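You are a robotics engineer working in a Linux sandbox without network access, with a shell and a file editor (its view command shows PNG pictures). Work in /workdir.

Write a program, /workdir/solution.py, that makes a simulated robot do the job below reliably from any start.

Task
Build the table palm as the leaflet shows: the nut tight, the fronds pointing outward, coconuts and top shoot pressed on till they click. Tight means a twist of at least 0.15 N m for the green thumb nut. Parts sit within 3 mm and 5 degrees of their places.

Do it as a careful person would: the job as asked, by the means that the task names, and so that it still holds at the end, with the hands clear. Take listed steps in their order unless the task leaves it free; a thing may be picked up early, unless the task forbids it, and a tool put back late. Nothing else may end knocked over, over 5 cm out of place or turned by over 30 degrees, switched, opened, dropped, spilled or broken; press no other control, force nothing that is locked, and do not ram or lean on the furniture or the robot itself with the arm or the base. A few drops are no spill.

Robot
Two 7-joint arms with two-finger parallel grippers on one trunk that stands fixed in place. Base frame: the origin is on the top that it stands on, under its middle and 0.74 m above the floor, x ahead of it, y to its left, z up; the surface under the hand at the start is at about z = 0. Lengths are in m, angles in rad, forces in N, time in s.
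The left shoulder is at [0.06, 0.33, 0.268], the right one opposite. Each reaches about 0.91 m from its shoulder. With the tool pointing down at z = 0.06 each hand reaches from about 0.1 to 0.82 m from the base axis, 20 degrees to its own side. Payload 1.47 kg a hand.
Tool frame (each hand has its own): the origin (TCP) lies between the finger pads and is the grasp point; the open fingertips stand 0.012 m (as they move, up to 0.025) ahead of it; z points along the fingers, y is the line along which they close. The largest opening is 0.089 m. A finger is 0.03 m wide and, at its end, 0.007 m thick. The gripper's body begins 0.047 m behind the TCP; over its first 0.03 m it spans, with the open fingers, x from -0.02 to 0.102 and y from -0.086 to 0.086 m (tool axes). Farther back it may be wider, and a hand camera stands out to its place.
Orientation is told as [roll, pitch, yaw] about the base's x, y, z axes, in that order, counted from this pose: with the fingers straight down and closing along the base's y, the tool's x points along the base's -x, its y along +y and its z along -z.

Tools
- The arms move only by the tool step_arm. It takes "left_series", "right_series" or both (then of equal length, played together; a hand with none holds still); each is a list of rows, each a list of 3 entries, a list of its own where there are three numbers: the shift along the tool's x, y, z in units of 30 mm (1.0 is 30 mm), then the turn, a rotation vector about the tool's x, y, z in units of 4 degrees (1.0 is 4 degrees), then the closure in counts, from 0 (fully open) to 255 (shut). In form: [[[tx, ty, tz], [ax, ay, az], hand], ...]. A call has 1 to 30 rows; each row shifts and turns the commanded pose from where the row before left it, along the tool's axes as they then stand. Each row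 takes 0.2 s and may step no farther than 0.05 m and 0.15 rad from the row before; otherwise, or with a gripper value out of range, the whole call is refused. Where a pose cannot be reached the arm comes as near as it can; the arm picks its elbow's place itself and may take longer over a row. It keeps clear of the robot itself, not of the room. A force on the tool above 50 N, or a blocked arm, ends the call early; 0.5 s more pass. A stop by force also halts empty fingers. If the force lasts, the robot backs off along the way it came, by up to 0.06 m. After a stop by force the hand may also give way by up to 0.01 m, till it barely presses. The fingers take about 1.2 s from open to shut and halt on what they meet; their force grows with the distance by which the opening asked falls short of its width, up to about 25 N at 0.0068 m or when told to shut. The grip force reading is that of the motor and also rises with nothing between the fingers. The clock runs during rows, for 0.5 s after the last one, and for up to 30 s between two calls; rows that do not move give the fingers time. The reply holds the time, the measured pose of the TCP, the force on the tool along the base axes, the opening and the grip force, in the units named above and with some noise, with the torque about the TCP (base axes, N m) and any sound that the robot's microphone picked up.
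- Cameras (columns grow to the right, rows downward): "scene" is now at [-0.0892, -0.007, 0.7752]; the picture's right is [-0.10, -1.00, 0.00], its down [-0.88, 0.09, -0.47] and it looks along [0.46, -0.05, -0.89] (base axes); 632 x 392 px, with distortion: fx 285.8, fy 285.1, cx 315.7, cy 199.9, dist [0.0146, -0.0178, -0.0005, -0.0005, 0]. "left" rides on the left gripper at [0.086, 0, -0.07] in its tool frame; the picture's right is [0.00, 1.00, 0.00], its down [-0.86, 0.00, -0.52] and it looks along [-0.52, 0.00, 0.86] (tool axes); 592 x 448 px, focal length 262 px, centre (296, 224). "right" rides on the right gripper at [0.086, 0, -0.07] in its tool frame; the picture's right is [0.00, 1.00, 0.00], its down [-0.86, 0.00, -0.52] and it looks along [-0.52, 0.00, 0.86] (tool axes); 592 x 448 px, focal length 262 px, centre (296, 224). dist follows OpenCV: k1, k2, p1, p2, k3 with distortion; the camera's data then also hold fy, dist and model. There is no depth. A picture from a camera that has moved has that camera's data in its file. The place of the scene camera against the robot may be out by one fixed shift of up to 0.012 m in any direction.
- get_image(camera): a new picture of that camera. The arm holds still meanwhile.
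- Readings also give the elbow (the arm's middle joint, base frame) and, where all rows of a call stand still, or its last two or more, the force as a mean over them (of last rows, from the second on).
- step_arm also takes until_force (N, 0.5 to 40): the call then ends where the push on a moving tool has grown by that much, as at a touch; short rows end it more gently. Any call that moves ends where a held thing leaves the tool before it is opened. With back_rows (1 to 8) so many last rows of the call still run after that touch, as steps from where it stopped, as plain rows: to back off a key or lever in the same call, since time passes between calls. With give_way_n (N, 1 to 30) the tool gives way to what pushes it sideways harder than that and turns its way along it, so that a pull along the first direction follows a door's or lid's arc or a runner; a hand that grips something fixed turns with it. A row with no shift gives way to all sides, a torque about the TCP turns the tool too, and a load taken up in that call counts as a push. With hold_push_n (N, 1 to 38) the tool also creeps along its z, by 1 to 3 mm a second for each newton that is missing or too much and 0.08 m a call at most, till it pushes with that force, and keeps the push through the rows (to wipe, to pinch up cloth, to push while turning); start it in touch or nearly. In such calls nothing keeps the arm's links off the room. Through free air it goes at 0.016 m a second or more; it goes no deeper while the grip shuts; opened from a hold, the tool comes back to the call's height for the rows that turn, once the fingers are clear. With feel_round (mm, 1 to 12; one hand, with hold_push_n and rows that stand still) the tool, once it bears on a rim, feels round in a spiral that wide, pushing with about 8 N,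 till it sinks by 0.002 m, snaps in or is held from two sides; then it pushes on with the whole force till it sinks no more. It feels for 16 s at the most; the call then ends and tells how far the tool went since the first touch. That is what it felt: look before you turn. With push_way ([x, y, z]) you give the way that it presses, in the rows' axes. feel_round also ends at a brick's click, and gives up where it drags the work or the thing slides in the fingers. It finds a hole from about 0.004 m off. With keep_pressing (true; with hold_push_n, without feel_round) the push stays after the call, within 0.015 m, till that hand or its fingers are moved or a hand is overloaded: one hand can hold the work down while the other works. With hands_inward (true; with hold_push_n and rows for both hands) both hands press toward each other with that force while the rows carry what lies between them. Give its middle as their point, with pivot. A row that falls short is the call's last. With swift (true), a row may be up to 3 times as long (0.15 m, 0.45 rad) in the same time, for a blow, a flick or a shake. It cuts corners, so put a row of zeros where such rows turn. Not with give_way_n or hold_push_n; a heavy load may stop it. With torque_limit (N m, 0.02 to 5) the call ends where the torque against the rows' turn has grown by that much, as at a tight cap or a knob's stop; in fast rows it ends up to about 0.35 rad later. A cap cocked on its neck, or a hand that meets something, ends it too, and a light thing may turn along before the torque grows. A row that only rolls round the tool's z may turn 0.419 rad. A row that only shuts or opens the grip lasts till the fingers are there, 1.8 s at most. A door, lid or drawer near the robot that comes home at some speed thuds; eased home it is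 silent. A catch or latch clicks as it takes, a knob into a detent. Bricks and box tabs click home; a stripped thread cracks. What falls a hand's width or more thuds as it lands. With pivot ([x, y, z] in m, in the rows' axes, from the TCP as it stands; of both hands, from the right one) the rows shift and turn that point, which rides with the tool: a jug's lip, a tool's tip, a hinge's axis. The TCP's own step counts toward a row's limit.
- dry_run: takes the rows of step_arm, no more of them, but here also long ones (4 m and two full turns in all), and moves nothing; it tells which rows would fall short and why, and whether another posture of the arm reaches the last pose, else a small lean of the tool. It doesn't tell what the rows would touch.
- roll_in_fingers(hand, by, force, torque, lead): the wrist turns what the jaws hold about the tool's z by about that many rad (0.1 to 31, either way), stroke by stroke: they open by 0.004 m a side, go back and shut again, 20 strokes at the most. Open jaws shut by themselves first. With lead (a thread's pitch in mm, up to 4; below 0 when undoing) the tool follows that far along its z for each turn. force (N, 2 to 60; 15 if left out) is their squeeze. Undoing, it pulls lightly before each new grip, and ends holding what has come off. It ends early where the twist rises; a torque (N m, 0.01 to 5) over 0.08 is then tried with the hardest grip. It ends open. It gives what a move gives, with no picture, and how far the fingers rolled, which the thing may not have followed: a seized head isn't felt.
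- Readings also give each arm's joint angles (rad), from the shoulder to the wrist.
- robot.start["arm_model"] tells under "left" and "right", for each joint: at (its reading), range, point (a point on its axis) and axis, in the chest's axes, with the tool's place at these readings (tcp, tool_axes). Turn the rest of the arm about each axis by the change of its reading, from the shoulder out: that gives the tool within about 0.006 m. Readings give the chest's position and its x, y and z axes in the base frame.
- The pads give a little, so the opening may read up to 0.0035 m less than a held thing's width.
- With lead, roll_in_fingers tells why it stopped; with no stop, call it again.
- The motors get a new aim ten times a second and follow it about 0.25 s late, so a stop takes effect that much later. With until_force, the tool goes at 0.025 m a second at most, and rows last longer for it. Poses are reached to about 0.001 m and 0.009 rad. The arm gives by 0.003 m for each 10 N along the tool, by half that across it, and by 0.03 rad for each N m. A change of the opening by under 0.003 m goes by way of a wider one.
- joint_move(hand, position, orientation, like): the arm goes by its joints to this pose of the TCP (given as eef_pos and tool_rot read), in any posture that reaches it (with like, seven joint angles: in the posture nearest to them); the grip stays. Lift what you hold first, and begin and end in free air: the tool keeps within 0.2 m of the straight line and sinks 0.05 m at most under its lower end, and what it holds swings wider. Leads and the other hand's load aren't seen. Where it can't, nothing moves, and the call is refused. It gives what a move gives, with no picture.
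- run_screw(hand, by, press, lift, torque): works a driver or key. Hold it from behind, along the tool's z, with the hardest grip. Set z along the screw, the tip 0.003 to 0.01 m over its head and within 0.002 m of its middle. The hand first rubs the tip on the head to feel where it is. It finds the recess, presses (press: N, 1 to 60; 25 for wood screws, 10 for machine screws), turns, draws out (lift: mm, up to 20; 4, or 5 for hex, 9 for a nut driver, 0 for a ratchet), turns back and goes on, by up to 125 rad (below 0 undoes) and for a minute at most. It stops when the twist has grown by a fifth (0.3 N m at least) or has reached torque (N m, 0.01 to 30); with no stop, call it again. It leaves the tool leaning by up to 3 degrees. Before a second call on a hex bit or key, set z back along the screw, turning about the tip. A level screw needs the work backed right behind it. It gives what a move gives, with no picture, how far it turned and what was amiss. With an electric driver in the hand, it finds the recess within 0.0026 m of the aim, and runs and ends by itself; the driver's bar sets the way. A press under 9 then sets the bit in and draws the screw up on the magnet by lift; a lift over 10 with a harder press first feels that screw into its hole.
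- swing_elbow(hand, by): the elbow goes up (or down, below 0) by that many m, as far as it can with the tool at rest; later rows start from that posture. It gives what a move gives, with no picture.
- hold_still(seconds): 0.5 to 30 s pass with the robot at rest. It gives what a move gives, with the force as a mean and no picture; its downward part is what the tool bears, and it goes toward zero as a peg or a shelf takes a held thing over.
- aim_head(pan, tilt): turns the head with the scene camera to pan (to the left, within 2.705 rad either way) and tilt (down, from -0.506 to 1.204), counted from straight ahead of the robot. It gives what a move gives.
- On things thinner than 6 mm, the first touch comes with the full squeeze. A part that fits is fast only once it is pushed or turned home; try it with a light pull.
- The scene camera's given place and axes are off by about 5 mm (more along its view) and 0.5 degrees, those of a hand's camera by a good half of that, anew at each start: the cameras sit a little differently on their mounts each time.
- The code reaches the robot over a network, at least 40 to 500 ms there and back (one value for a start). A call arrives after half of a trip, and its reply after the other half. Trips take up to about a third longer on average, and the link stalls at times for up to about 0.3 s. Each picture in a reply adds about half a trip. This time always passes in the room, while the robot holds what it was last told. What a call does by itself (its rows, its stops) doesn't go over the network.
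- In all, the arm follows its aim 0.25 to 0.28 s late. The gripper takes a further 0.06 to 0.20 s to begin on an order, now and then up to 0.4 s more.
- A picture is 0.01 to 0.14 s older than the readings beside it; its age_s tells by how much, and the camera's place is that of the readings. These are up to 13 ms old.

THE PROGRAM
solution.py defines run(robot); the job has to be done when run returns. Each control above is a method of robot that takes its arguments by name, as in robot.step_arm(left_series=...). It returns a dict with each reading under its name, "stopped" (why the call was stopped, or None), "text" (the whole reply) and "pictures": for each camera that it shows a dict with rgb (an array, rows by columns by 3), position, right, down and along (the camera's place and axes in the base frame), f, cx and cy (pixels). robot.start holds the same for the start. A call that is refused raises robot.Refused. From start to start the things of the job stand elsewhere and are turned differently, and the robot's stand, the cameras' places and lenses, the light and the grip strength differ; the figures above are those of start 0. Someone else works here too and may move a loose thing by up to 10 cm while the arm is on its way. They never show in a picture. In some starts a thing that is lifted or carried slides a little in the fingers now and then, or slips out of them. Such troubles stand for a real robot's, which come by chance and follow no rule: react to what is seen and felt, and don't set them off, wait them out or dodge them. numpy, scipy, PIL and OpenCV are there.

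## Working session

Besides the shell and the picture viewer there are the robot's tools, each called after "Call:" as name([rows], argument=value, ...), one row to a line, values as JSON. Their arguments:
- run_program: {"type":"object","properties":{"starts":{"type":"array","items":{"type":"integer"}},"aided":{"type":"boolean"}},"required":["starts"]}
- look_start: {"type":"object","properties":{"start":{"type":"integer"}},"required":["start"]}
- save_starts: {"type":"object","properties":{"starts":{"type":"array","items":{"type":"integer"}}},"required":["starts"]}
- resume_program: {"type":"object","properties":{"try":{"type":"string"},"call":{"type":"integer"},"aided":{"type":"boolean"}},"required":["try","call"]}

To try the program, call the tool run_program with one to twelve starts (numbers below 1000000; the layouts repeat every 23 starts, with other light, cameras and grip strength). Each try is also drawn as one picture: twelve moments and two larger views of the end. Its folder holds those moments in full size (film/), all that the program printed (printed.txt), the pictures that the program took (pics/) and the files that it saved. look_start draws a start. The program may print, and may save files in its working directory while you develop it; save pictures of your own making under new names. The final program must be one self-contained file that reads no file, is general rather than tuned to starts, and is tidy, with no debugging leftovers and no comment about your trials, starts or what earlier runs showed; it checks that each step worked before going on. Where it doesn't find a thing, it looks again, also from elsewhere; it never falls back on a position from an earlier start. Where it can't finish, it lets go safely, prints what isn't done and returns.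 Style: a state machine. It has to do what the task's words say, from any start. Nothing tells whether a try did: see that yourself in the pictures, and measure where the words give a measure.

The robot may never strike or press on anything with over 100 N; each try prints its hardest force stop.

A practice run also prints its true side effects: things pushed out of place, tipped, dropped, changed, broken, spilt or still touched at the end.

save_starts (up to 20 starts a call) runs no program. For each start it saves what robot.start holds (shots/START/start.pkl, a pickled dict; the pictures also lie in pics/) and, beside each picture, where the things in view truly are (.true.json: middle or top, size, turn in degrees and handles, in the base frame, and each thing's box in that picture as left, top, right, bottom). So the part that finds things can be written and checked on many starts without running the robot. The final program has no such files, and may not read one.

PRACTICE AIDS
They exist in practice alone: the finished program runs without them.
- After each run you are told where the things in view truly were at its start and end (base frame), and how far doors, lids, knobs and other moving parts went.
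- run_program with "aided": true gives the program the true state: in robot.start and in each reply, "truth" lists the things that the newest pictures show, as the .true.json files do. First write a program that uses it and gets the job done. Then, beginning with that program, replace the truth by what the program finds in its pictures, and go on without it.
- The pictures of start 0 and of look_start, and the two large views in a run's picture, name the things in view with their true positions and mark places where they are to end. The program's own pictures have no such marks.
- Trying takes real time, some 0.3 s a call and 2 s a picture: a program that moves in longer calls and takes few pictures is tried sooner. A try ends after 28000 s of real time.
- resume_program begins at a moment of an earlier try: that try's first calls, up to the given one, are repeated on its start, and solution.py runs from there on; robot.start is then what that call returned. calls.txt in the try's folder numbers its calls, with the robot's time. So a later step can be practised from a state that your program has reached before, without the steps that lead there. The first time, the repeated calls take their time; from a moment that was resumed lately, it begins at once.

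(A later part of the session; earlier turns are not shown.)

```bash
cd /workdir/dev && ls -la . src && cat mk.sh && cat rec.py && wc -l src/*.py
```

```text
.:
total 300
drwxr-xr-x 3 agent agent  4096 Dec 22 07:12 .
drwxr-xr-x 9 agent agent  4096 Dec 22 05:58 ..
-rw-r--r-- 1 agent agent  3185 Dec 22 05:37 base.py
-rw-r--r-- 1 agent agent   224 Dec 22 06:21 beads.npy
-rw-r--r-- 1 agent agent   141 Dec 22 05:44 corr.txt
-rw-r--r-- 1 agent agent   176 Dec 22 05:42 corr0r.npy
-rw-r--r-- 1 agent agent   176 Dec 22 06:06 corr0r2.npy
-rw-r--r-- 1 agent agent  2570 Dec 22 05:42 cv0.py
-rw-r--r-- 1 agent agent  3411 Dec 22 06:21 dbg.py
-rw-r--r-- 1 agent agent  1531 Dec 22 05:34 e1.py
-rw-r--r-- 1 agent agent  2119 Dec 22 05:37 e2.py
-rw-r--r-- 1 agent agent  1832 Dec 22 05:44 e3.py
-rw-r--r-- 1 agent agent  1508 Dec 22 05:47 e4.py
-rw-r--r-- 1 agent agent  2201 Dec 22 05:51 e5.py
-rw-r--r-- 1 agent agent   832 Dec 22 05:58 e6.py
-rw-r--r-- 1 agent agent   886 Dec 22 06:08 e7.py
-rw-r--r-- 1 agent agent   845 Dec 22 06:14 e8.py
-rw-r--r-- 1 agent agent   470 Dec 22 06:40 ecommon.py
-rw-r--r-- 1 agent agent  3469 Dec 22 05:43 edge0.py
-rw-r--r-- 1 agent agent  2322 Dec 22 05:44 exp.py
-rw-r--r-- 1 agent agent 84761 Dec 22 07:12 lib.py
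-rwxr-xr-x 1 agent agent   390 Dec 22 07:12 mk.sh
-rw-r--r-- 1 agent agent   586 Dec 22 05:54 mont.py
-rw-r--r-- 1 agent agent  6469 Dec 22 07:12 rec.py
-rw-r--r-- 1 agent agent   444 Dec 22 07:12 show.py
drwxr-xr-x 2 agent agent  4096 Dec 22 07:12 src
-rw-r--r-- 1 agent agent  3320 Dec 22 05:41 t1.py
-rw-r--r-- 1 agent agent   741 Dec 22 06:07 t10.py
-rw-r--r-- 1 agent agent  1443 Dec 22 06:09 t11.py
-rw-r--r-- 1 agent agent   575 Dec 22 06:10 t12.py
-rw-r--r-- 1 agent agent   590 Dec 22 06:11 t13.py
-rw-r--r-- 1 agent agent   880 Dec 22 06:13 t14.py
-rw-r--r-- 1 agent agent   473 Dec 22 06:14 t15.py
-rw-r--r-- 1 agent agent  1478 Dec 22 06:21 t16.py
-rw-r--r-- 1 agent agent   530 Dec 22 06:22 t17.py
-rw-r--r-- 1 agent agent  1244 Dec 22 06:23 t18.py
-rw-r--r-- 1 agent agent  1869 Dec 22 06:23 t19.py
-rw-r--r-- 1 agent agent   671 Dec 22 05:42 t2.py
-rw-r--r-- 1 agent agent   445 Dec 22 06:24 t20.py
-rw-r--r-- 1 agent agent  1115 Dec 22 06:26 t21.py
-rw-r--r-- 1 agent agent  1815 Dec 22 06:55 t22.py
-rw-r--r-- 1 agent agent  1038 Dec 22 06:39 t23.py
-rw-r--r-- 1 agent agent   293 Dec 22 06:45 t24.py
-rw-r--r-- 1 agent agent   422 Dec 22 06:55 t25.py
-rw-r--r-- 1 agent agent  1808 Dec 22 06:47 t26.py
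-rw-r--r-- 1 agent agent  1106 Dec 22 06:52 t27.py
-rw-r--r-- 1 agent agent   385 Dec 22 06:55 t28.py
-rw-r--r-- 1 agent agent   835 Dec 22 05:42 t3.py
-rw-r--r-- 1 agent agent  2633 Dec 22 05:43 t4.py
-rw-r--r-- 1 agent agent   395 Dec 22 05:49 t5.py
-rw-r--r-- 1 agent agent  1257 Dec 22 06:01 t6.py
-rw-r--r-- 1 agent agent  1754 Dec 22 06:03 t7.py
-rw-r--r-- 1 agent agent  1283 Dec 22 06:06 t8.py
-rw-r--r-- 1 agent agent  1898 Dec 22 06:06 t9.py

src:
total 100
drwxr-xr-x 2 agent agent  4096 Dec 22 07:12 .
drwxr-xr-x 3 agent agent  4096 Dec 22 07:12 ..
-rw-r--r-- 1 agent agent  3464 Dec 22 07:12 a_geometry.py
-rw-r--r-- 1 agent agent  8761 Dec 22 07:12 b_arm.py
-rw-r--r-- 1 agent agent  8688 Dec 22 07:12 c_view.py
-rw-r--r-- 1 agent agent  3830 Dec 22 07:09 d_hand.py
-rw-r--r-- 1 agent agent 10183 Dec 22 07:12 e_fit.py
-rw-r--r-- 1 agent agent  3670 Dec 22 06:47 f_parts.py
-rw-r--r-- 1 agent agent  7191 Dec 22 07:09 g_terrain.py
-rw-r--r-- 1 agent agent  7823 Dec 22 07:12 h_table.py
-rw-r--r-- 1 agent agent  6567 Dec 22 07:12 i_find.py
-rw-r--r-- 1 agent agent  7447 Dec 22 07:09 j_plan.py
-rw-r--r-- 1 agent agent 10668 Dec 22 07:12 m_job.py
#!/bin/bash
# mk.sh: lib.py only; mk.sh dev [extra.py]: solution.py with the development aids; mk.sh final: the clean solution.py
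cd /workdir/dev
cat src/*.py rec.py > lib.py
if [ "$1" = dev ]; then cat lib.py ${@:2} > ../solution.py; python3 -m py_compile ../solution.py; fi
if [ "$1" = final ]; then cat src/*.py | grep -v '#D$' > ../solution.py; python3 -m py_compile ../solution.py; fi

# ---------------------------------------------------------------- development only
import pickle, os, time, traceback
np.set_printoptions(precision=4, suppress=True, linewidth=170)
LOGF = None
def log(*a):
    global LOGF
    if LOGF is None: LOGF = open('log.txt', 'w')
    print(*a, file=LOGF, flush=True)
def extra(r):
    return [l for l in r.get('text', '').split('\n') if l and not l.startswith(('time', 'left_', 'right_', 'chest', 'head', 'left joints allow', 'right joints allow'))]
class Recorder:
    def __init__(s, robot):
        s._r = robot; s.start = robot.start; s.Refused = robot.Refused; s._f = open('rec.pkl', 'wb'); s.n = 0; s.npic = 0
        pickle.dump(('start', {}, robot.start), s._f)
    def __getattr__(s, name):
        if name.startswith('_'): raise AttributeError(name)
        def call(**k):
            r = getattr(s._r, name)(**k); s.n += 1
            q = dict(r); q.pop('truth', None)
            if q.get('pictures'):
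                q['pictures'] = {c: dict(p, rgb=cv2.imencode('.png', p['rgb'])[1]) for c, p in q['pictures'].items()}
            pickle.dump((name, k, q), s._f); s._f.flush()
            if name == 'get_image':
                s.npic += 1; r['pictures'][k['camera']]['tag'] = s.n
            elif name != 'dry_run':
                hs = [h for h in ('left', 'right') if h + '_series' in k or k.get('hand') == h] or ['left', 'right']
                o = {a: b for a, b in k.items() if 'series' not in a}
                log('  #%d %.1f %s' % (s.n, r['time'], name), o or '', *['%s n%d %s F%s M%s g%.4f/%.0f' % (h[0], len(k.get(h + '_series', [])), r[h + '_eef_pos'], r[h + '_ft_force'], r[h + '_moment'], r[h + '_finger_gap'], r[h + '_gripper_force']) for h in hs], r['stopped'] or '', extra(r) or '')
            return r
        return call
def read_rec(d):
    out = []
    with open(d + '/rec.pkl', 'rb') as f:
        while True:
            try: out.append(pickle.load(f))
            except Exception: return out
def unpack(r, n=None):
    r = dict(r)
    if r.get('pictures'): r['pictures'] = {c: dict(p, tag=n, rgb=cv2.imdecode(p['rgb'], 1) if p['rgb'].ndim < 3 else p['rgb']) for c, p in r['pictures'].items()}
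    return r
class EndOfRecord(BaseException): pass
class Replay:
    class Refused(Exception): pass
    def __init__(s, d):
        s._c = read_rec(d); s.start = s._c[0][2]; s.n = 0
    def __getattr__(s, name):
        if name.startswith('_'): raise AttributeError(name)
        def call(**k):
            s.n += 1
            if s.n >= len(s._c) or s._c[s.n][0] != name: raise EndOfRecord((s.n, name))
            return unpack(s._c[s.n][2], s.n)
        return call
def load_views(d):
    """all views of a recorded run, by call number, and the arms"""
    rb = Replay(d); arms = {h: Arm(rb, h) for h in ('left', 'right')}; V = {}
    for n, (name, k, r) in enumerate(rb._c):
        if 'left_eef_pos' in r:
            for a in arms.values(): a.readings = r
        if name == 'get_image':
            c = k['camera']
            if c in arms:
                V[n] = View(unpack(r, n)['pictures'][c], arms[c]); V[n].readings = arms[c].readings
    return arms, V

import copyreg
DEV_LIMIT = 99
DEV_IMS = []
def _shape(name): return [k for k in KIT if k.name == name][0]
copyreg.pickle(Shape, lambda s: (_shape, (s.name,)))
def _view(d):
    v = object.__new__(View); v.__dict__.update(d); v.rgb = cv2.imdecode(v.rgb, 1); v.liked = (None, None); return v
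def _pack(v):
    if 'png' not in v.__dict__: v.png = cv2.imencode('.png', v.rgb)[1]
    return _view, ({**{k: v.__dict__[k] for k in ('arm', 'gap', 'size', 'focal', 'centre', 'told', 'tool')}, 'rgb': v.png},)
copyreg.pickle(View, _pack)
class _P(pickle.Pickler):
    def persistent_id(s, o):
        if isinstance(o, Recorder): return 'robot'
        if isinstance(o, Arm): return o.side
        if isinstance(o, Scan): return id(o)
def dev_state(job, state):
    log('== %s %s  call %d cpu %.0f' % (state.__name__, job.part.shape.name if job.part else '', job.robot.n, time.process_time()))
    if state.__name__ in DEV_CK:
        for sc in job.scans:
            if not os.path.exists('scan%d.pkl' % id(sc)):
                with open('scan%d.pkl' % id(sc), 'wb') as f: _P(f).dump({k: v for k, v in sc.__dict__.items()})
        with open('ck%d.pkl' % job.robot.n, 'wb') as f:
            _P(f).dump((state.__name__, job.__dict__, [{k: v for k, v in a.__dict__.items() if k != 'readings'} for a in job.arms]))
DEV_CK = ('choose', 'insert', 'rearrange')
def dev_load(job, path):
    memo = {}
    class U(pickle.Unpickler):
        def persistent_load(s, k):
            if k == 'robot': return job.robot
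            if k in ('left', 'right'): return job.arms[k == 'right']
            if k not in memo:
                memo[k] = object.__new__(Scan); memo[k].__dict__.update(U(open(os.path.dirname(path) + '/scan%d.pkl' % k, 'rb')).load())
            return memo[k]
        def find_class(s, m, n): return globals()[n] if n in globals() and not m.startswith(('numpy', 'builtins', 'collections')) else super().find_class(m, n)
    name, d, arms = U(open(path, 'rb')).load()
    for a, x in zip(job.arms, arms): a.__dict__.update(x)
    job.__dict__.update(d); return getattr(job, name)
def dev_restore(job):
    if job.robot.start['time'] > 1:
        path = open('/workdir/dev/resume.txt').read().split()[0]; job.robot.n = int(path.split('ck')[-1][:-4])
        return dev_load(job, path)
def dev_crop(view, part, txt, size=240):
    p = part.shape.outline(view, part.pose, 2.5)[0]; u = view.project(carry(part.pose, np.vstack([p, part.shape.seen_spots(view, part.pose)])))
    w = np.clip(view.project(carry(part.pose, part.shape.corners)), 0, view.size); ctr = (w.min(0) + w.max(0)) / 2; r = np.ptp(w, axis=0).max() * .6 + 8; k = size / 2 / r
    M = np.array([[k, 0, size / 2 - k * ctr[0]], [0, k, size / 2 - k * ctr[1]]]); im = cv2.warpAffine((255 * (view.rgb[..., ::-1] / 255.) ** .7).astype(np.uint8), M, (size, size), flags=cv2.INTER_CUBIC)
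    for q in np.clip(u @ M[:, :2].T + M[:, 2], -1e4, 1e4): cv2.circle(im, (int(q[0] * 16), int(q[1] * 16)), 8, (0, 0, 255), -1, cv2.LINE_AA, 4)
    cv2.putText(im, txt, (3, 12), 0, .42, (0, 255, 255), 1); return im
def dev_show(txt, views, part):
    os.makedirs('show', exist_ok=True)
    for i, v in enumerate(views):
        n = v.arm.robot.n; cv2.imwrite('show/%04d_%03d.png' % (n, len(DEV_IMS)), dev_crop(v, part, '%d %s' % (n, txt))); DEV_IMS.append(0)
def dev_end(): pass
  116 src/a_geometry.py
  183 src/b_arm.py
  185 src/c_view.py
   69 src/d_hand.py
  199 src/e_fit.py
   61 src/f_parts.py
  146 src/g_terrain.py
  154 src/h_table.py
  129 src/i_find.py
  162 src/j_plan.py
  216 src/m_job.py
 1620 total
```

```bash
cd /workdir/dev && cat src/a_geometry.py src/b_arm.py
```

```text
"""Builds the table palm: rings, collar, coconuts, crown, nut, fronds and top shoot."""
import copy
import itertools
from dataclasses import dataclass, field
from functools import cached_property, lru_cache

import cv2
import numpy as np
from scipy import ndimage
from scipy.spatial import ConvexHull
from scipy.spatial.transform import Rotation

MM = 0.001
DEG = np.pi / 180
DOWNWARD = np.diag([-1.0, 1.0, -1.0])


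class Setback(Exception):
    """A step did not work out; the state machine decides how to go on."""


# ---------------------------------------------------------------- geometry

def first(pair):
    return pair[0]


def frame(position=(0, 0, 0), axes=np.eye(3)):
    pose = np.eye(4)
    pose[:3, :3], pose[:3, 3] = axes, position
    return pose


def shift(x=0.0, y=0.0, z=0.0):
    return frame((x, y, z))


def turn(x=0.0, y=0.0, z=0.0):
    return frame(axes=Rotation.from_rotvec((x, y, z)).as_matrix())


def inverse(pose):
    return np.linalg.inv(pose)


def carry(pose, points):
    """Points of a frame (or of a stack of frames) in the frame above it."""
    moved = np.asarray(points, float) @ np.swapaxes(pose[..., :3, :3], -1, -2)
    return moved + (pose[..., None, :3, 3] if np.ndim(points) > 1 else pose[..., :3, 3])


def spin(axes):
    return Rotation.from_matrix(axes[..., :3, :3]).as_rotvec()


def difference(pose, origin):
    """Shift and turn, along the base's axes, that lead from origin to pose."""
    return np.r_[pose[:3, 3] - origin[:3, 3], spin(pose[:3, :3] @ origin[:3, :3].T)]


def nudged(pose, change):
    return frame(pose[:3, 3] + change[:3], turn(*change[3:])[:3, :3] @ pose[:3, :3])


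def norm(vectors):
    return np.linalg.norm(vectors, axis=-1)


def unit(vectors):
    return vectors / np.maximum(norm(vectors), 1e-12)[..., None]


def wrap(angle, period=2 * np.pi):
    return (angle + period / 2) % period - period / 2


def heading(vector):
    return np.arctan2(vector[..., 1], vector[..., 0])


def angle_between(a, b):
    return np.arccos(np.clip(np.sum(unit(np.asarray(a, float)) * unit(np.asarray(b, float)), axis=-1), -1, 1))


def tool_pose(position, yaw, tilt=0.0, roll=0.0):
    """Fingers down, the camera on the side `yaw`; a positive tilt raises the camera."""
    return shift(*position) @ turn(z=yaw + np.pi) @ turn(x=roll, y=tilt) @ frame(axes=DOWNWARD)


def tool_angles(pose):
    """The yaw, tilt and roll that tool_pose takes."""
    axes = pose[..., :3, :3] @ DOWNWARD
    yaw = np.arctan2(axes[..., 1, 0] - axes[..., 0, 1], axes[..., 0, 0] + axes[..., 1, 1])
    lean = spin(Rotation.from_rotvec(np.multiply.outer(-yaw, (0, 0, 1.0))).as_matrix() @ axes)
    return wrap(yaw - np.pi), lean[..., 1], lean[..., 0]


def straight(start, goal, step=0.03, swing=0.1):
    """Poses on the straight way from start to goal, the start left out."""
    change = difference(goal, start)
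    count = int(max(1, np.ceil(norm(change[:3]) / step - 1e-6), np.ceil(norm(change[3:]) / swing - 1e-6)))
    return [nudged(start, change * k / count) for k in range(1, count + 1)]


def circle(radius, z, corners=36, centre=(0, 0)):
    angles = np.arange(corners) * 2 * np.pi / corners
    return np.c_[centre[0] + radius * np.cos(angles), centre[1] + radius * np.sin(angles), np.full(corners, z)]


def lathe(*profile, corners=36):
    return np.vstack([circle(radius, z, corners) for radius, z in profile])


def grid(xs, ys, zs):
    return np.array(list(itertools.product(xs, ys, zs)), float)


# ---------------------------------------------------------------- arms

OPEN, SHUT = 0.0885, 0.0
ROWS_PER_CALL = 30


def fingertip(gap):
    """How far the fingertips stand ahead of the TCP at this opening."""
    return np.interp(gap, [0, .008, .019, .037, .054, .072, .0885],
                     [.0238, .0243, .0244, .0236, .0214, .0175, .0113])


class Arm:
    """One arm: its kinematics, the pose it was last told, and its moves."""

    def __init__(self, robot, side):
        self.robot, self.side, self.readings = robot, side, robot.start
        model = robot.start["arm_model"][side]
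        chest = frame(robot.start["chest position"], np.transpose(robot.start["chest axes"]))
        self.rest = np.array(model["at"])
        self.limits = np.array(model["range"])
        self.axes = unit(np.array(model["axis"]) @ chest[:3, :3].T)
        self.pivots = carry(chest, model["point"])
        self.rest_pose = chest @ frame(model["tcp"], Rotation.from_matrix(np.transpose(model["tool_axes"])).as_matrix())
        self.shoulder = self.pivots[0]
        self.outward = np.sign(self.shoulder[1])
        self.bias = np.zeros(3)
        self.mount = np.eye(4)
        self.closure = 0
        self.aim, self.aim_weight = self.pose, 1

    @property
    def pose(self):
        axes = Rotation.from_euler("xyz", self.readings[self.side + "_tool_rot"]).as_matrix()
        return frame(self.bias + self.readings[self.side + "_eef_pos"], axes @ DOWNWARD)

    @property
    def joints(self):
        return np.array(self.readings[self.side + "_joint angles"])

    @property
    def gap(self):
        return self.readings[self.side + "_finger_gap"]

    @property
    def force(self):
        return np.array(self.readings[self.side + "_ft_force"])

    def chain(self, joints):
        """Tool poses, joint axes and joint pivots for a stack of postures."""
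        link = np.tile(np.eye(4), (len(joints), 1, 1))
        axes, pivots = [], []
        for axis, pivot, angles in zip(self.axes, self.pivots, (joints - self.rest).T):
            axes.append(link[:, :3, :3] @ axis)
            pivots.append(carry(link, pivot))
            hinge = np.tile(np.eye(4), (len(joints), 1, 1))
            hinge[:, :3, :3] = Rotation.from_rotvec(np.outer(angles, axis)).as_matrix()
            hinge[:, :3, 3] = pivot - hinge[:, :3, :3] @ pivot
            link = link @ hinge
        return link @ self.rest_pose, np.stack(axes, 1), np.stack(pivots, 1)

    def postures(self, poses):
        """Joint angles for a stack of tool poses, and each one's room to the arm's limits (below 0: out of reach)."""
        wrists = poses[:, :3, 3] - 0.15 * poses[:, :3, 2] - self.shoulder
        bearing = heading(wrists)
        twist = wrap(tool_angles(poses)[0] - bearing)
        lean = np.arcsin(np.clip(np.sum(poses[:, :2, 2] * unit(wrists[:, :2]), axis=1), -1, 1))
        zero = np.zeros(len(poses))
        lift = np.interp(norm(wrists[:, :2]), [0.2, 0.45, 0.72], [-0.5, 0.2, 0.9])
        bend = np.interp(norm(wrists[:, :2]), [0.2, 0.45, 0.72], [2.9, 2.2, 1.0])
        joints = np.c_[-self.outward * bearing, lift, zero, bend, zero, np.pi - lift - bend - lean,
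                       self.outward * twist]
        free = [0, 1, 3, 4, 5, 6]
        for _ in range(14):
            reached, axes, pivots = self.chain(joints)
            error = np.c_[poses[:, :3, 3] - reached[:, :3, 3],
                          0.3 * spin(poses[:, :3, :3] @ np.swapaxes(reached[:, :3, :3], 1, 2))]
            levers = np.concatenate([np.cross(axes, reached[:, None, :3, 3] - pivots), 0.3 * axes], 2)[:, free]
            normal = levers @ np.swapaxes(levers, 1, 2) + 1e-4 * np.eye(6)
            step = np.linalg.solve(normal, levers @ error[..., None])[..., 0]
            joints[:, free] += step / np.maximum(1, np.abs(step).max(1) / 0.5)[:, None]
        room = np.minimum(joints - self.limits[:, 0], self.limits[:, 1] - joints)
        room[:, 3] = np.minimum(room[:, 3], joints[:, 3] - 0.45)
        room[:, 6] -= 0.1
        return joints, np.where(norm(error) < 1 * MM, room.min(1), -1.0)

    def polar(self, pose, wound=None):
        """Radius, bearing and height about the shoulder, the hand's twist against that bearing, tilt and roll."""
        offset = pose[:3, 3] - self.shoulder
        yaw, tilt, roll = tool_angles(pose)
        twist = yaw - heading(offset)
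        near = 0.0 if wound is None else self.outward * wound
        return np.array([norm(offset[:2]), heading(offset), pose[2, 3], near + wrap(twist - near), tilt, roll])

    def from_polar(self, radius, bearing, height, twist=0.0, tilt=0.0, roll=0.0):
        x, y = self.shoulder[:2] + radius * np.array([np.cos(bearing), np.sin(bearing)])
        return tool_pose((x, y, height), bearing + twist, tilt, roll)

    def sweep(self, stations):
        """Poses that lead round the shoulder from one polar station through the others."""
        poses = []
        for start, end in zip(stations, stations[1:]):
            change = end - start
            length = norm(np.array([change[0], change[1] * max(start[0], end[0]), change[2]]))
            turning = max(abs(change[1] + change[3]), abs(change[3]), abs(change[1])) + norm(change[4:])
            count = int(max(1, np.ceil(length / 0.034), np.ceil(turning / 0.135)))
            poses += [self.from_polar(*(start + change * k / count)) for k in range(1, count + 1)]
        return poses

    def arc(self, goal):
        """Poses that lead to goal without winding the wrist past its ends."""
        return self.sweep([self.polar(self.aim, self.joints[6]), self.polar(goal)])

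    def rows(self, poses, start=None):
        rows, before = [], self.aim if start is None else start
        for pose in poses:
            step = inverse(before) @ pose
            rows.append([(step[:3, 3] / 0.03).tolist(), (spin(step) / (4 * DEG)).tolist(), self.closure])
            before = pose
        return rows

    def reaches(self, poses):
        """Whether the robot itself says that it can follow these poses."""
        stride = int(np.ceil(len(poses) / ROWS_PER_CALL))
        reply = self.robot.dry_run(**{self.side + "_series": self.rows(poses[::-1][::stride][::-1])})
        return not reply.get(self.side + " hand would fall short")

    def note(self, reply, aim=None):
        """Takes a reply in; without `aim` the commanded pose is unknown and is taken from the readings."""
        self.readings = reply
        if aim is None:
            self.aim, self.aim_weight = self.pose, 1
        else:
            self.aim = aim
        return reply

    def play(self, poses, settle=1, **options):
        """Follows the poses, a row each; gives the last reply."""
        poses = list(poses) + [poses[-1]] * settle
        for begin in range(0, len(poses), ROWS_PER_CALL):
            part = poses[begin:begin + ROWS_PER_CALL]
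            reply = self.robot.step_arm(**{self.side + "_series": self.rows(part)}, **options)
            if reply["stopped"] or fell_short(reply) or "hold_push_n" in options or "give_way_n" in options:
                return self.note(reply)
            self.note(reply, part[-1])
        if settle > 1 and norm(self.force) < 2.5:
            self.aim_weight = min(self.aim_weight + 1, 8)
            self.aim = nudged(self.aim, difference(self.pose, self.aim) / self.aim_weight)
        return reply

    def glide(self, goal, step=0.03, **options):
        return self.play(straight(self.aim, goal, step), **options)

    def set_gap(self, gap):
        self.closure = 255 if gap <= SHUT else int(np.clip(round((0.0905 - gap) / 0.000358), 0, 255))
        return self.play([self.aim], settle=0)

    def look(self):
        view = View(self.robot.get_image(camera=self.side)["pictures"][self.side], self)
        correction = 0.6 * np.clip(view.tool[:3, 3] - self.pose[:3, 3], -1.5 * MM, 1.5 * MM)
        self.bias, self.aim = self.bias + correction, shift(*correction) @ self.aim
        return view


def fell_short(reply):
    return "out of reach" in reply["text"]


def play_together(paths, settle=1):
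    """Moves both arms at once, each along its own poses."""
    length = max(len(poses) for poses in paths.values()) + settle
    paths = {arm: list(poses) + [poses[-1]] * (length - len(poses)) for arm, poses in paths.items()}
    for begin in range(0, length, ROWS_PER_CALL):
        parts = {arm: poses[begin:begin + ROWS_PER_CALL] for arm, poses in paths.items()}
        reply = next(iter(paths)).robot.step_arm(**{arm.side + "_series": arm.rows(parts[arm]) for arm in paths})
        spoilt = reply["stopped"] or fell_short(reply)
        for arm in paths:
            arm.note(reply, None if spoilt else parts[arm][-1])
        if spoilt:
            return False
    return True
```

```bash
cd /workdir/dev && cat src/m_job.py
```

```text
# ---------------------------------------------------------------- the job

ORDER = [RINGS[0]] * 2 + [RINGS[1]] * 2 + [RINGS[2]] * 2 + [COLLAR] + [COCONUT] * 3 + [CROWN, NUT] + [FROND] * 6 + [SHOOT]
BASE_TOP, PEG, TAB = 23 * MM, 6.5 * MM, 12.2 * MM
STACKED = {**dict.fromkeys(RINGS, 16 * MM), COLLAR: 30 * MM, CROWN: 26 * MM, NUT: 20 * MM}
HOVER = 35 * MM


class Job:
    """The state machine: each state is a method that gives the next one."""

    def __init__(self, robot):
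        self.robot = robot
        self.arms = [Arm(robot, side) for side in ("left", "right")]
        self.table = Table(self.arms)
        self.scans, self.built = [], []
        self.base = self.part = self.plan = self.busy = None

    def run(self):
        state = self.survey
        state = dev_restore(self) or state  #D
        while state:
            dev_state(self, state)  #D
            state = state()

    # ---- helpers

    def use(self, arm):
        """Makes this arm the working one and parks the other."""
        if self.busy not in (None, arm):
            self.travel(self.busy, parking_pose(self.busy))
        self.busy = arm

    def travel(self, arm, goal, *left_out):
        held = [part for part in self.table.parts if part.state == "held"]
        load = carry(inverse(self.plan.hold.pose), skin(held[0].shape.solids, 0.01)) if held else None
        path = self.table.route(arm, goal, self.table.relief(*left_out), load)
        if path is None:
            raise Setback("no way there")
        reply = arm.play(path, settle=2)
        if reply["stopped"] or fell_short(reply):
            raise Setback("stopped on the way")

    def pictures(self, arm, target, radius, distance, count, apart=60 * DEG):
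        self.use(arm)
        return list(itertools.islice(self.table.views_of(arm, target, radius, distance, apart), count))

    def nearest_arm(self, place):
        return min(self.arms, key=lambda arm: abs(norm(place[:2] - arm.shoulder[:2]) - 0.42) - 0.1 * (arm is self.busy))

    def newest(self, shape):
        return [part for part in self.built if part.shape is shape][-1]

    def seats(self, shape):
        """The poses in which a part of this shape can be built in next."""
        spins = np.array([turn(z=angle * DEG) for angle in range(0, 360, 15)])
        height = BASE_TOP + sum(STACKED.get(part.shape, 0) for part in self.built)
        if shape is COCONUT:
            seats = np.concatenate([self.newest(COLLAR).pose @ shift(*socket) @ shift(z=-PEG) @ spins for socket in SOCKETS])
        elif shape is FROND:
            seats = np.array([self.newest(CROWN).pose @ shift(*slot) @ turn(z=heading(slot)) @ shift(z=-TAB) for slot in SLOTS])
        else:
            seats = shift(*self.base.pose[:2, 3], height - PEG * (shape is SHOOT)) @ spins
        taken = [part.pose[:3, 3] for part in self.built if part.shape is shape and shape in (COCONUT, FROND)]
        return np.array([seat for seat in seats if all(norm(seat[:3, 3] - place) > 0.01 for place in taken)])

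    # ---- states

    def survey(self):
        before = {arm: View(self.robot.start["pictures"][arm.side], arm) for arm in self.arms}
        play_together({arm: straight(arm.aim, frame([*arm.aim[:2, 3], SURVEY_HEIGHT], arm.aim[:3, :3]))
                       for arm in self.arms}, 2)
        for arm in self.arms:
            calibrate(arm, [before[arm], arm.look()])
        self.scans = survey(self.arms)
        play_together({arm: arm.arc(parking_pose(arm)) for arm in self.arms})
        self.table.map_clutter(self.scans)
        self.table.parts = find_parts(self.scans, KIT, [], self.table.relief())
        self.table.map_clutter(self.scans)
        log("found", [(p.shape.name, round(p.score, 2), (p.middle * 1000).round()) for p in self.table.parts])  #D
        return self.locate_base

    def locate_base(self):
        base = self.base = next(part for part in self.table.parts if part.shape is BASE)
        base.state = "built"
        top = carry(base.pose, (0, 0, ROD_TOP - 0.04))
        views = self.pictures(self.nearest_arm(top), top, 0.02, 0.14, 4, 100 * DEG)
        base.pose = refine(BASE, shift(*base.pose[:2, 3]), views, ON_TABLE, (8, 5, 3, 2, 1.5))
        dev_show("base", views, base)  #D
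        return self.choose

    def choose(self):
        if len(self.built) == min(len(ORDER), DEV_LIMIT):
            return None
        shape = ORDER[len(self.built)]
        loose = [part for part in self.table.parts if part.shape is shape and part.state == "loose"]
        plans = [plan for part in loose for plan in Planner(self.table, part).direct(self.seats(shape))]
        self.plan = min(plans, key=lambda plan: plan.cost)
        self.part = self.plan.part
        return self.locate

    def locate(self):
        part = self.part
        part.views = self.pictures(self.plan.arm, part.middle, part.shape.radius, 0.11 + 0.6 * part.shape.radius, 2)
        score, pose = search(part.shape, part.middle, part.views, 0.015)
        part.pose = settled(part.shape, pose, part.views)
        dev_show("locate %.2f" % score, part.views, part)  #D
        self.plan = Planner(self.table, part).direct(self.seats(part.shape))[0]
        return self.take

    def take(self):
        part, arm, hold = self.part, self.plan.arm, self.plan.hold
        log("take", arm.side, hold.family, hold.opening, np.array(tool_angles(part.pose @ hold.pose)) / DEG)  #D
        self.use(arm)
        arm.set_gap(hold.opening)
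        self.travel(arm, shift(z=HOVER) @ part.pose @ hold.pose)
        view = arm.look()
        before = part.pose  #D
        part.pose = settled(part.shape, part.pose, part.views + [view, view])
        log("hover", merit(part.shape, part.pose, [view]), difference(part.pose, before) * 1000)  #D
        dev_show("hover", [view], part)  #D
        goal = part.pose @ hold.pose
        arm.glide(shift(z=HOVER - 0.01) @ goal, settle=0)
        reply = arm.glide(goal, 0.005, until_force=5, settle=2)
        log("at grasp", difference(arm.pose, goal) * 1000)  #D
        arm.set_gap(SHUT)
        arm.play([arm.aim])
        actual = inverse(arm.pose) @ part.pose
        log("gap", arm.gap, hold.width, difference(actual, inverse(hold.pose)) * 1000)  #D
        hold.pose = inverse(shift(*(actual[:3, 3] - inverse(hold.pose)[:3, 3]) * (1, 0, 1)) @ inverse(hold.pose))
        part.state = "held"
        arm.glide(shift(z=0.04) @ arm.aim, 0.01, settle=2)
        self.feel_hold(arm.look())
        return self.carry

    def feel_hold(self, view):
        part, hold = self.part, self.plan.hold
        expected = view.tool @ inverse(hold.pose)
        pose = refine(part.shape, expected, [view], (0.002, 0.0005, 0.002, 0.02, 0.08, 0.02), axes=view.tool[:3, :3],
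                      pivot=np.multiply(MOUNTING[part.shape].centre, MM))
        centre = shift(*np.multiply(MOUNTING[part.shape].centre, MM))
        log("in hand", merit(part.shape, pose, [view]), difference(inverse(view.tool) @ pose @ centre, inverse(hold.pose) @ centre) * 1000)  #D
        part.pose = pose
        dev_show("in hand", [view], part)  #D
        hold.pose = inverse(pose) @ view.tool

    def carry(self):
        part, arm, hold, seat = self.part, self.plan.arm, self.plan.hold, self.plan.seat
        entry = {COCONUT: PEG, SHOOT: PEG, FROND: TAB}.get(part.shape, ROD_TOP - seat[2, 3])
        self.travel(arm, shift(z=entry + 0.008) @ seat @ hold.pose)
        view = arm.look()
        self.feel_hold(view)
        target = self.newest({COCONUT: COLLAR, FROND: CROWN, SHOOT: NUT}[part.shape]) if part.shape in (COCONUT, FROND, SHOOT) else self.base
        seen = refine(target.shape, target.pose, [view.without([part])], ON_TABLE)
        log("target seen", difference(seen, target.pose) * 1000)  #D
        dev_show("target", [view], Part(target.shape, seen))  #D
        arm.glide(shift(z=entry + 0.004) @ seat @ hold.pose, settle=2)
        self.entry = entry
        return self.insert

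    def offset(self):
        return difference(self.plan.arm.pose @ inverse(self.plan.hold.pose), self.plan.seat)

    def insert(self):
        part, arm, hold, seat, entry = self.part, self.plan.arm, self.plan.hold, self.plan.seat, self.entry
        log("over seat", self.offset() * 1000)  #D
        at = lambda height: shift(z=height) @ seat @ hold.pose
        down = (at(0)[:3, :3].T @ (0, 0, -1)).tolist()
        reply = arm.glide(at(max(entry - 0.012, -0.003)), 0.0015, until_force=4)
        log("entered", self.offset() * 1000)  #D
        if reply["stopped"] and self.offset()[2] > entry - 0.005:
            arm.play([arm.aim] * 3, settle=0, hold_push_n=10 if part.shape in STACKED or part.shape is FROND else 20, feel_round=4, push_way=down)
            log("felt", self.offset() * 1000)  #D
        if part.shape is NUT:
            for _ in range(3):
                arm.note(self.robot.roll_in_fingers(hand=arm.side, by=31, lead=1.25, torque=0.3))
                log("rolled", self.offset() * 1000)  #D
                if "twist" in arm.readings["text"]:
                    break
        elif part.shape in STACKED:
            arm.glide(shift(z=0.006 - self.offset()[2]) @ arm.aim, 0.005, until_force=12, settle=0)
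            arm.glide(shift(z=-0.004 - self.offset()[2]) @ arm.aim, 0.001, until_force=4)
        else:
            arm.play([arm.aim] * 8, settle=0, hold_push_n=8 if part.shape is FROND else 20, push_way=down)
        log("seated", self.offset() * 1000)  #D
        return self.release

    def release(self):
        part, arm, hold, seat = self.part, self.plan.arm, self.plan.hold, self.plan.seat
        arm.set_gap(hold.width + 7 * MM)
        arm.glide(shift(z=0.012) @ arm.aim, 0.004, settle=0)
        arm.glide(shift(z=0.025) @ arm.aim, 0.01, settle=0)
        part.state, part.pose = "built", seat
        self.built.append(part)
        return self.check

    def check(self):
        part = self.part
        views = self.pictures(self.plan.arm, part.middle, part.shape.radius, 0.11 + 0.6 * part.shape.radius, 2)
        pose = refine(part.shape, part.pose, views, (0.002, 0.002, 0.003, 0.03, 0.03, 0.1), (8, 5, 3, 2, 1.5))
        log("check", merit(part.shape, pose, views), difference(pose, part.pose) * 1000)  #D
        if part.shape in (COLLAR, CROWN):
            part.pose = shift(*pose[:2, 3], part.pose[2, 3]) @ turn(z=heading(pose[:, 0]))
        dev_show("check", views, Part(part.shape, pose))  #D
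        return self.choose


def run(robot):
    robot = Recorder(robot)  #D
    try:  #D
        Job(robot).run()  #D
    except Exception:  #D
        log(traceback.format_exc()); print(traceback.format_exc()[-400:])  #D
    return dev_end()  #D
    Job(robot).run()
```

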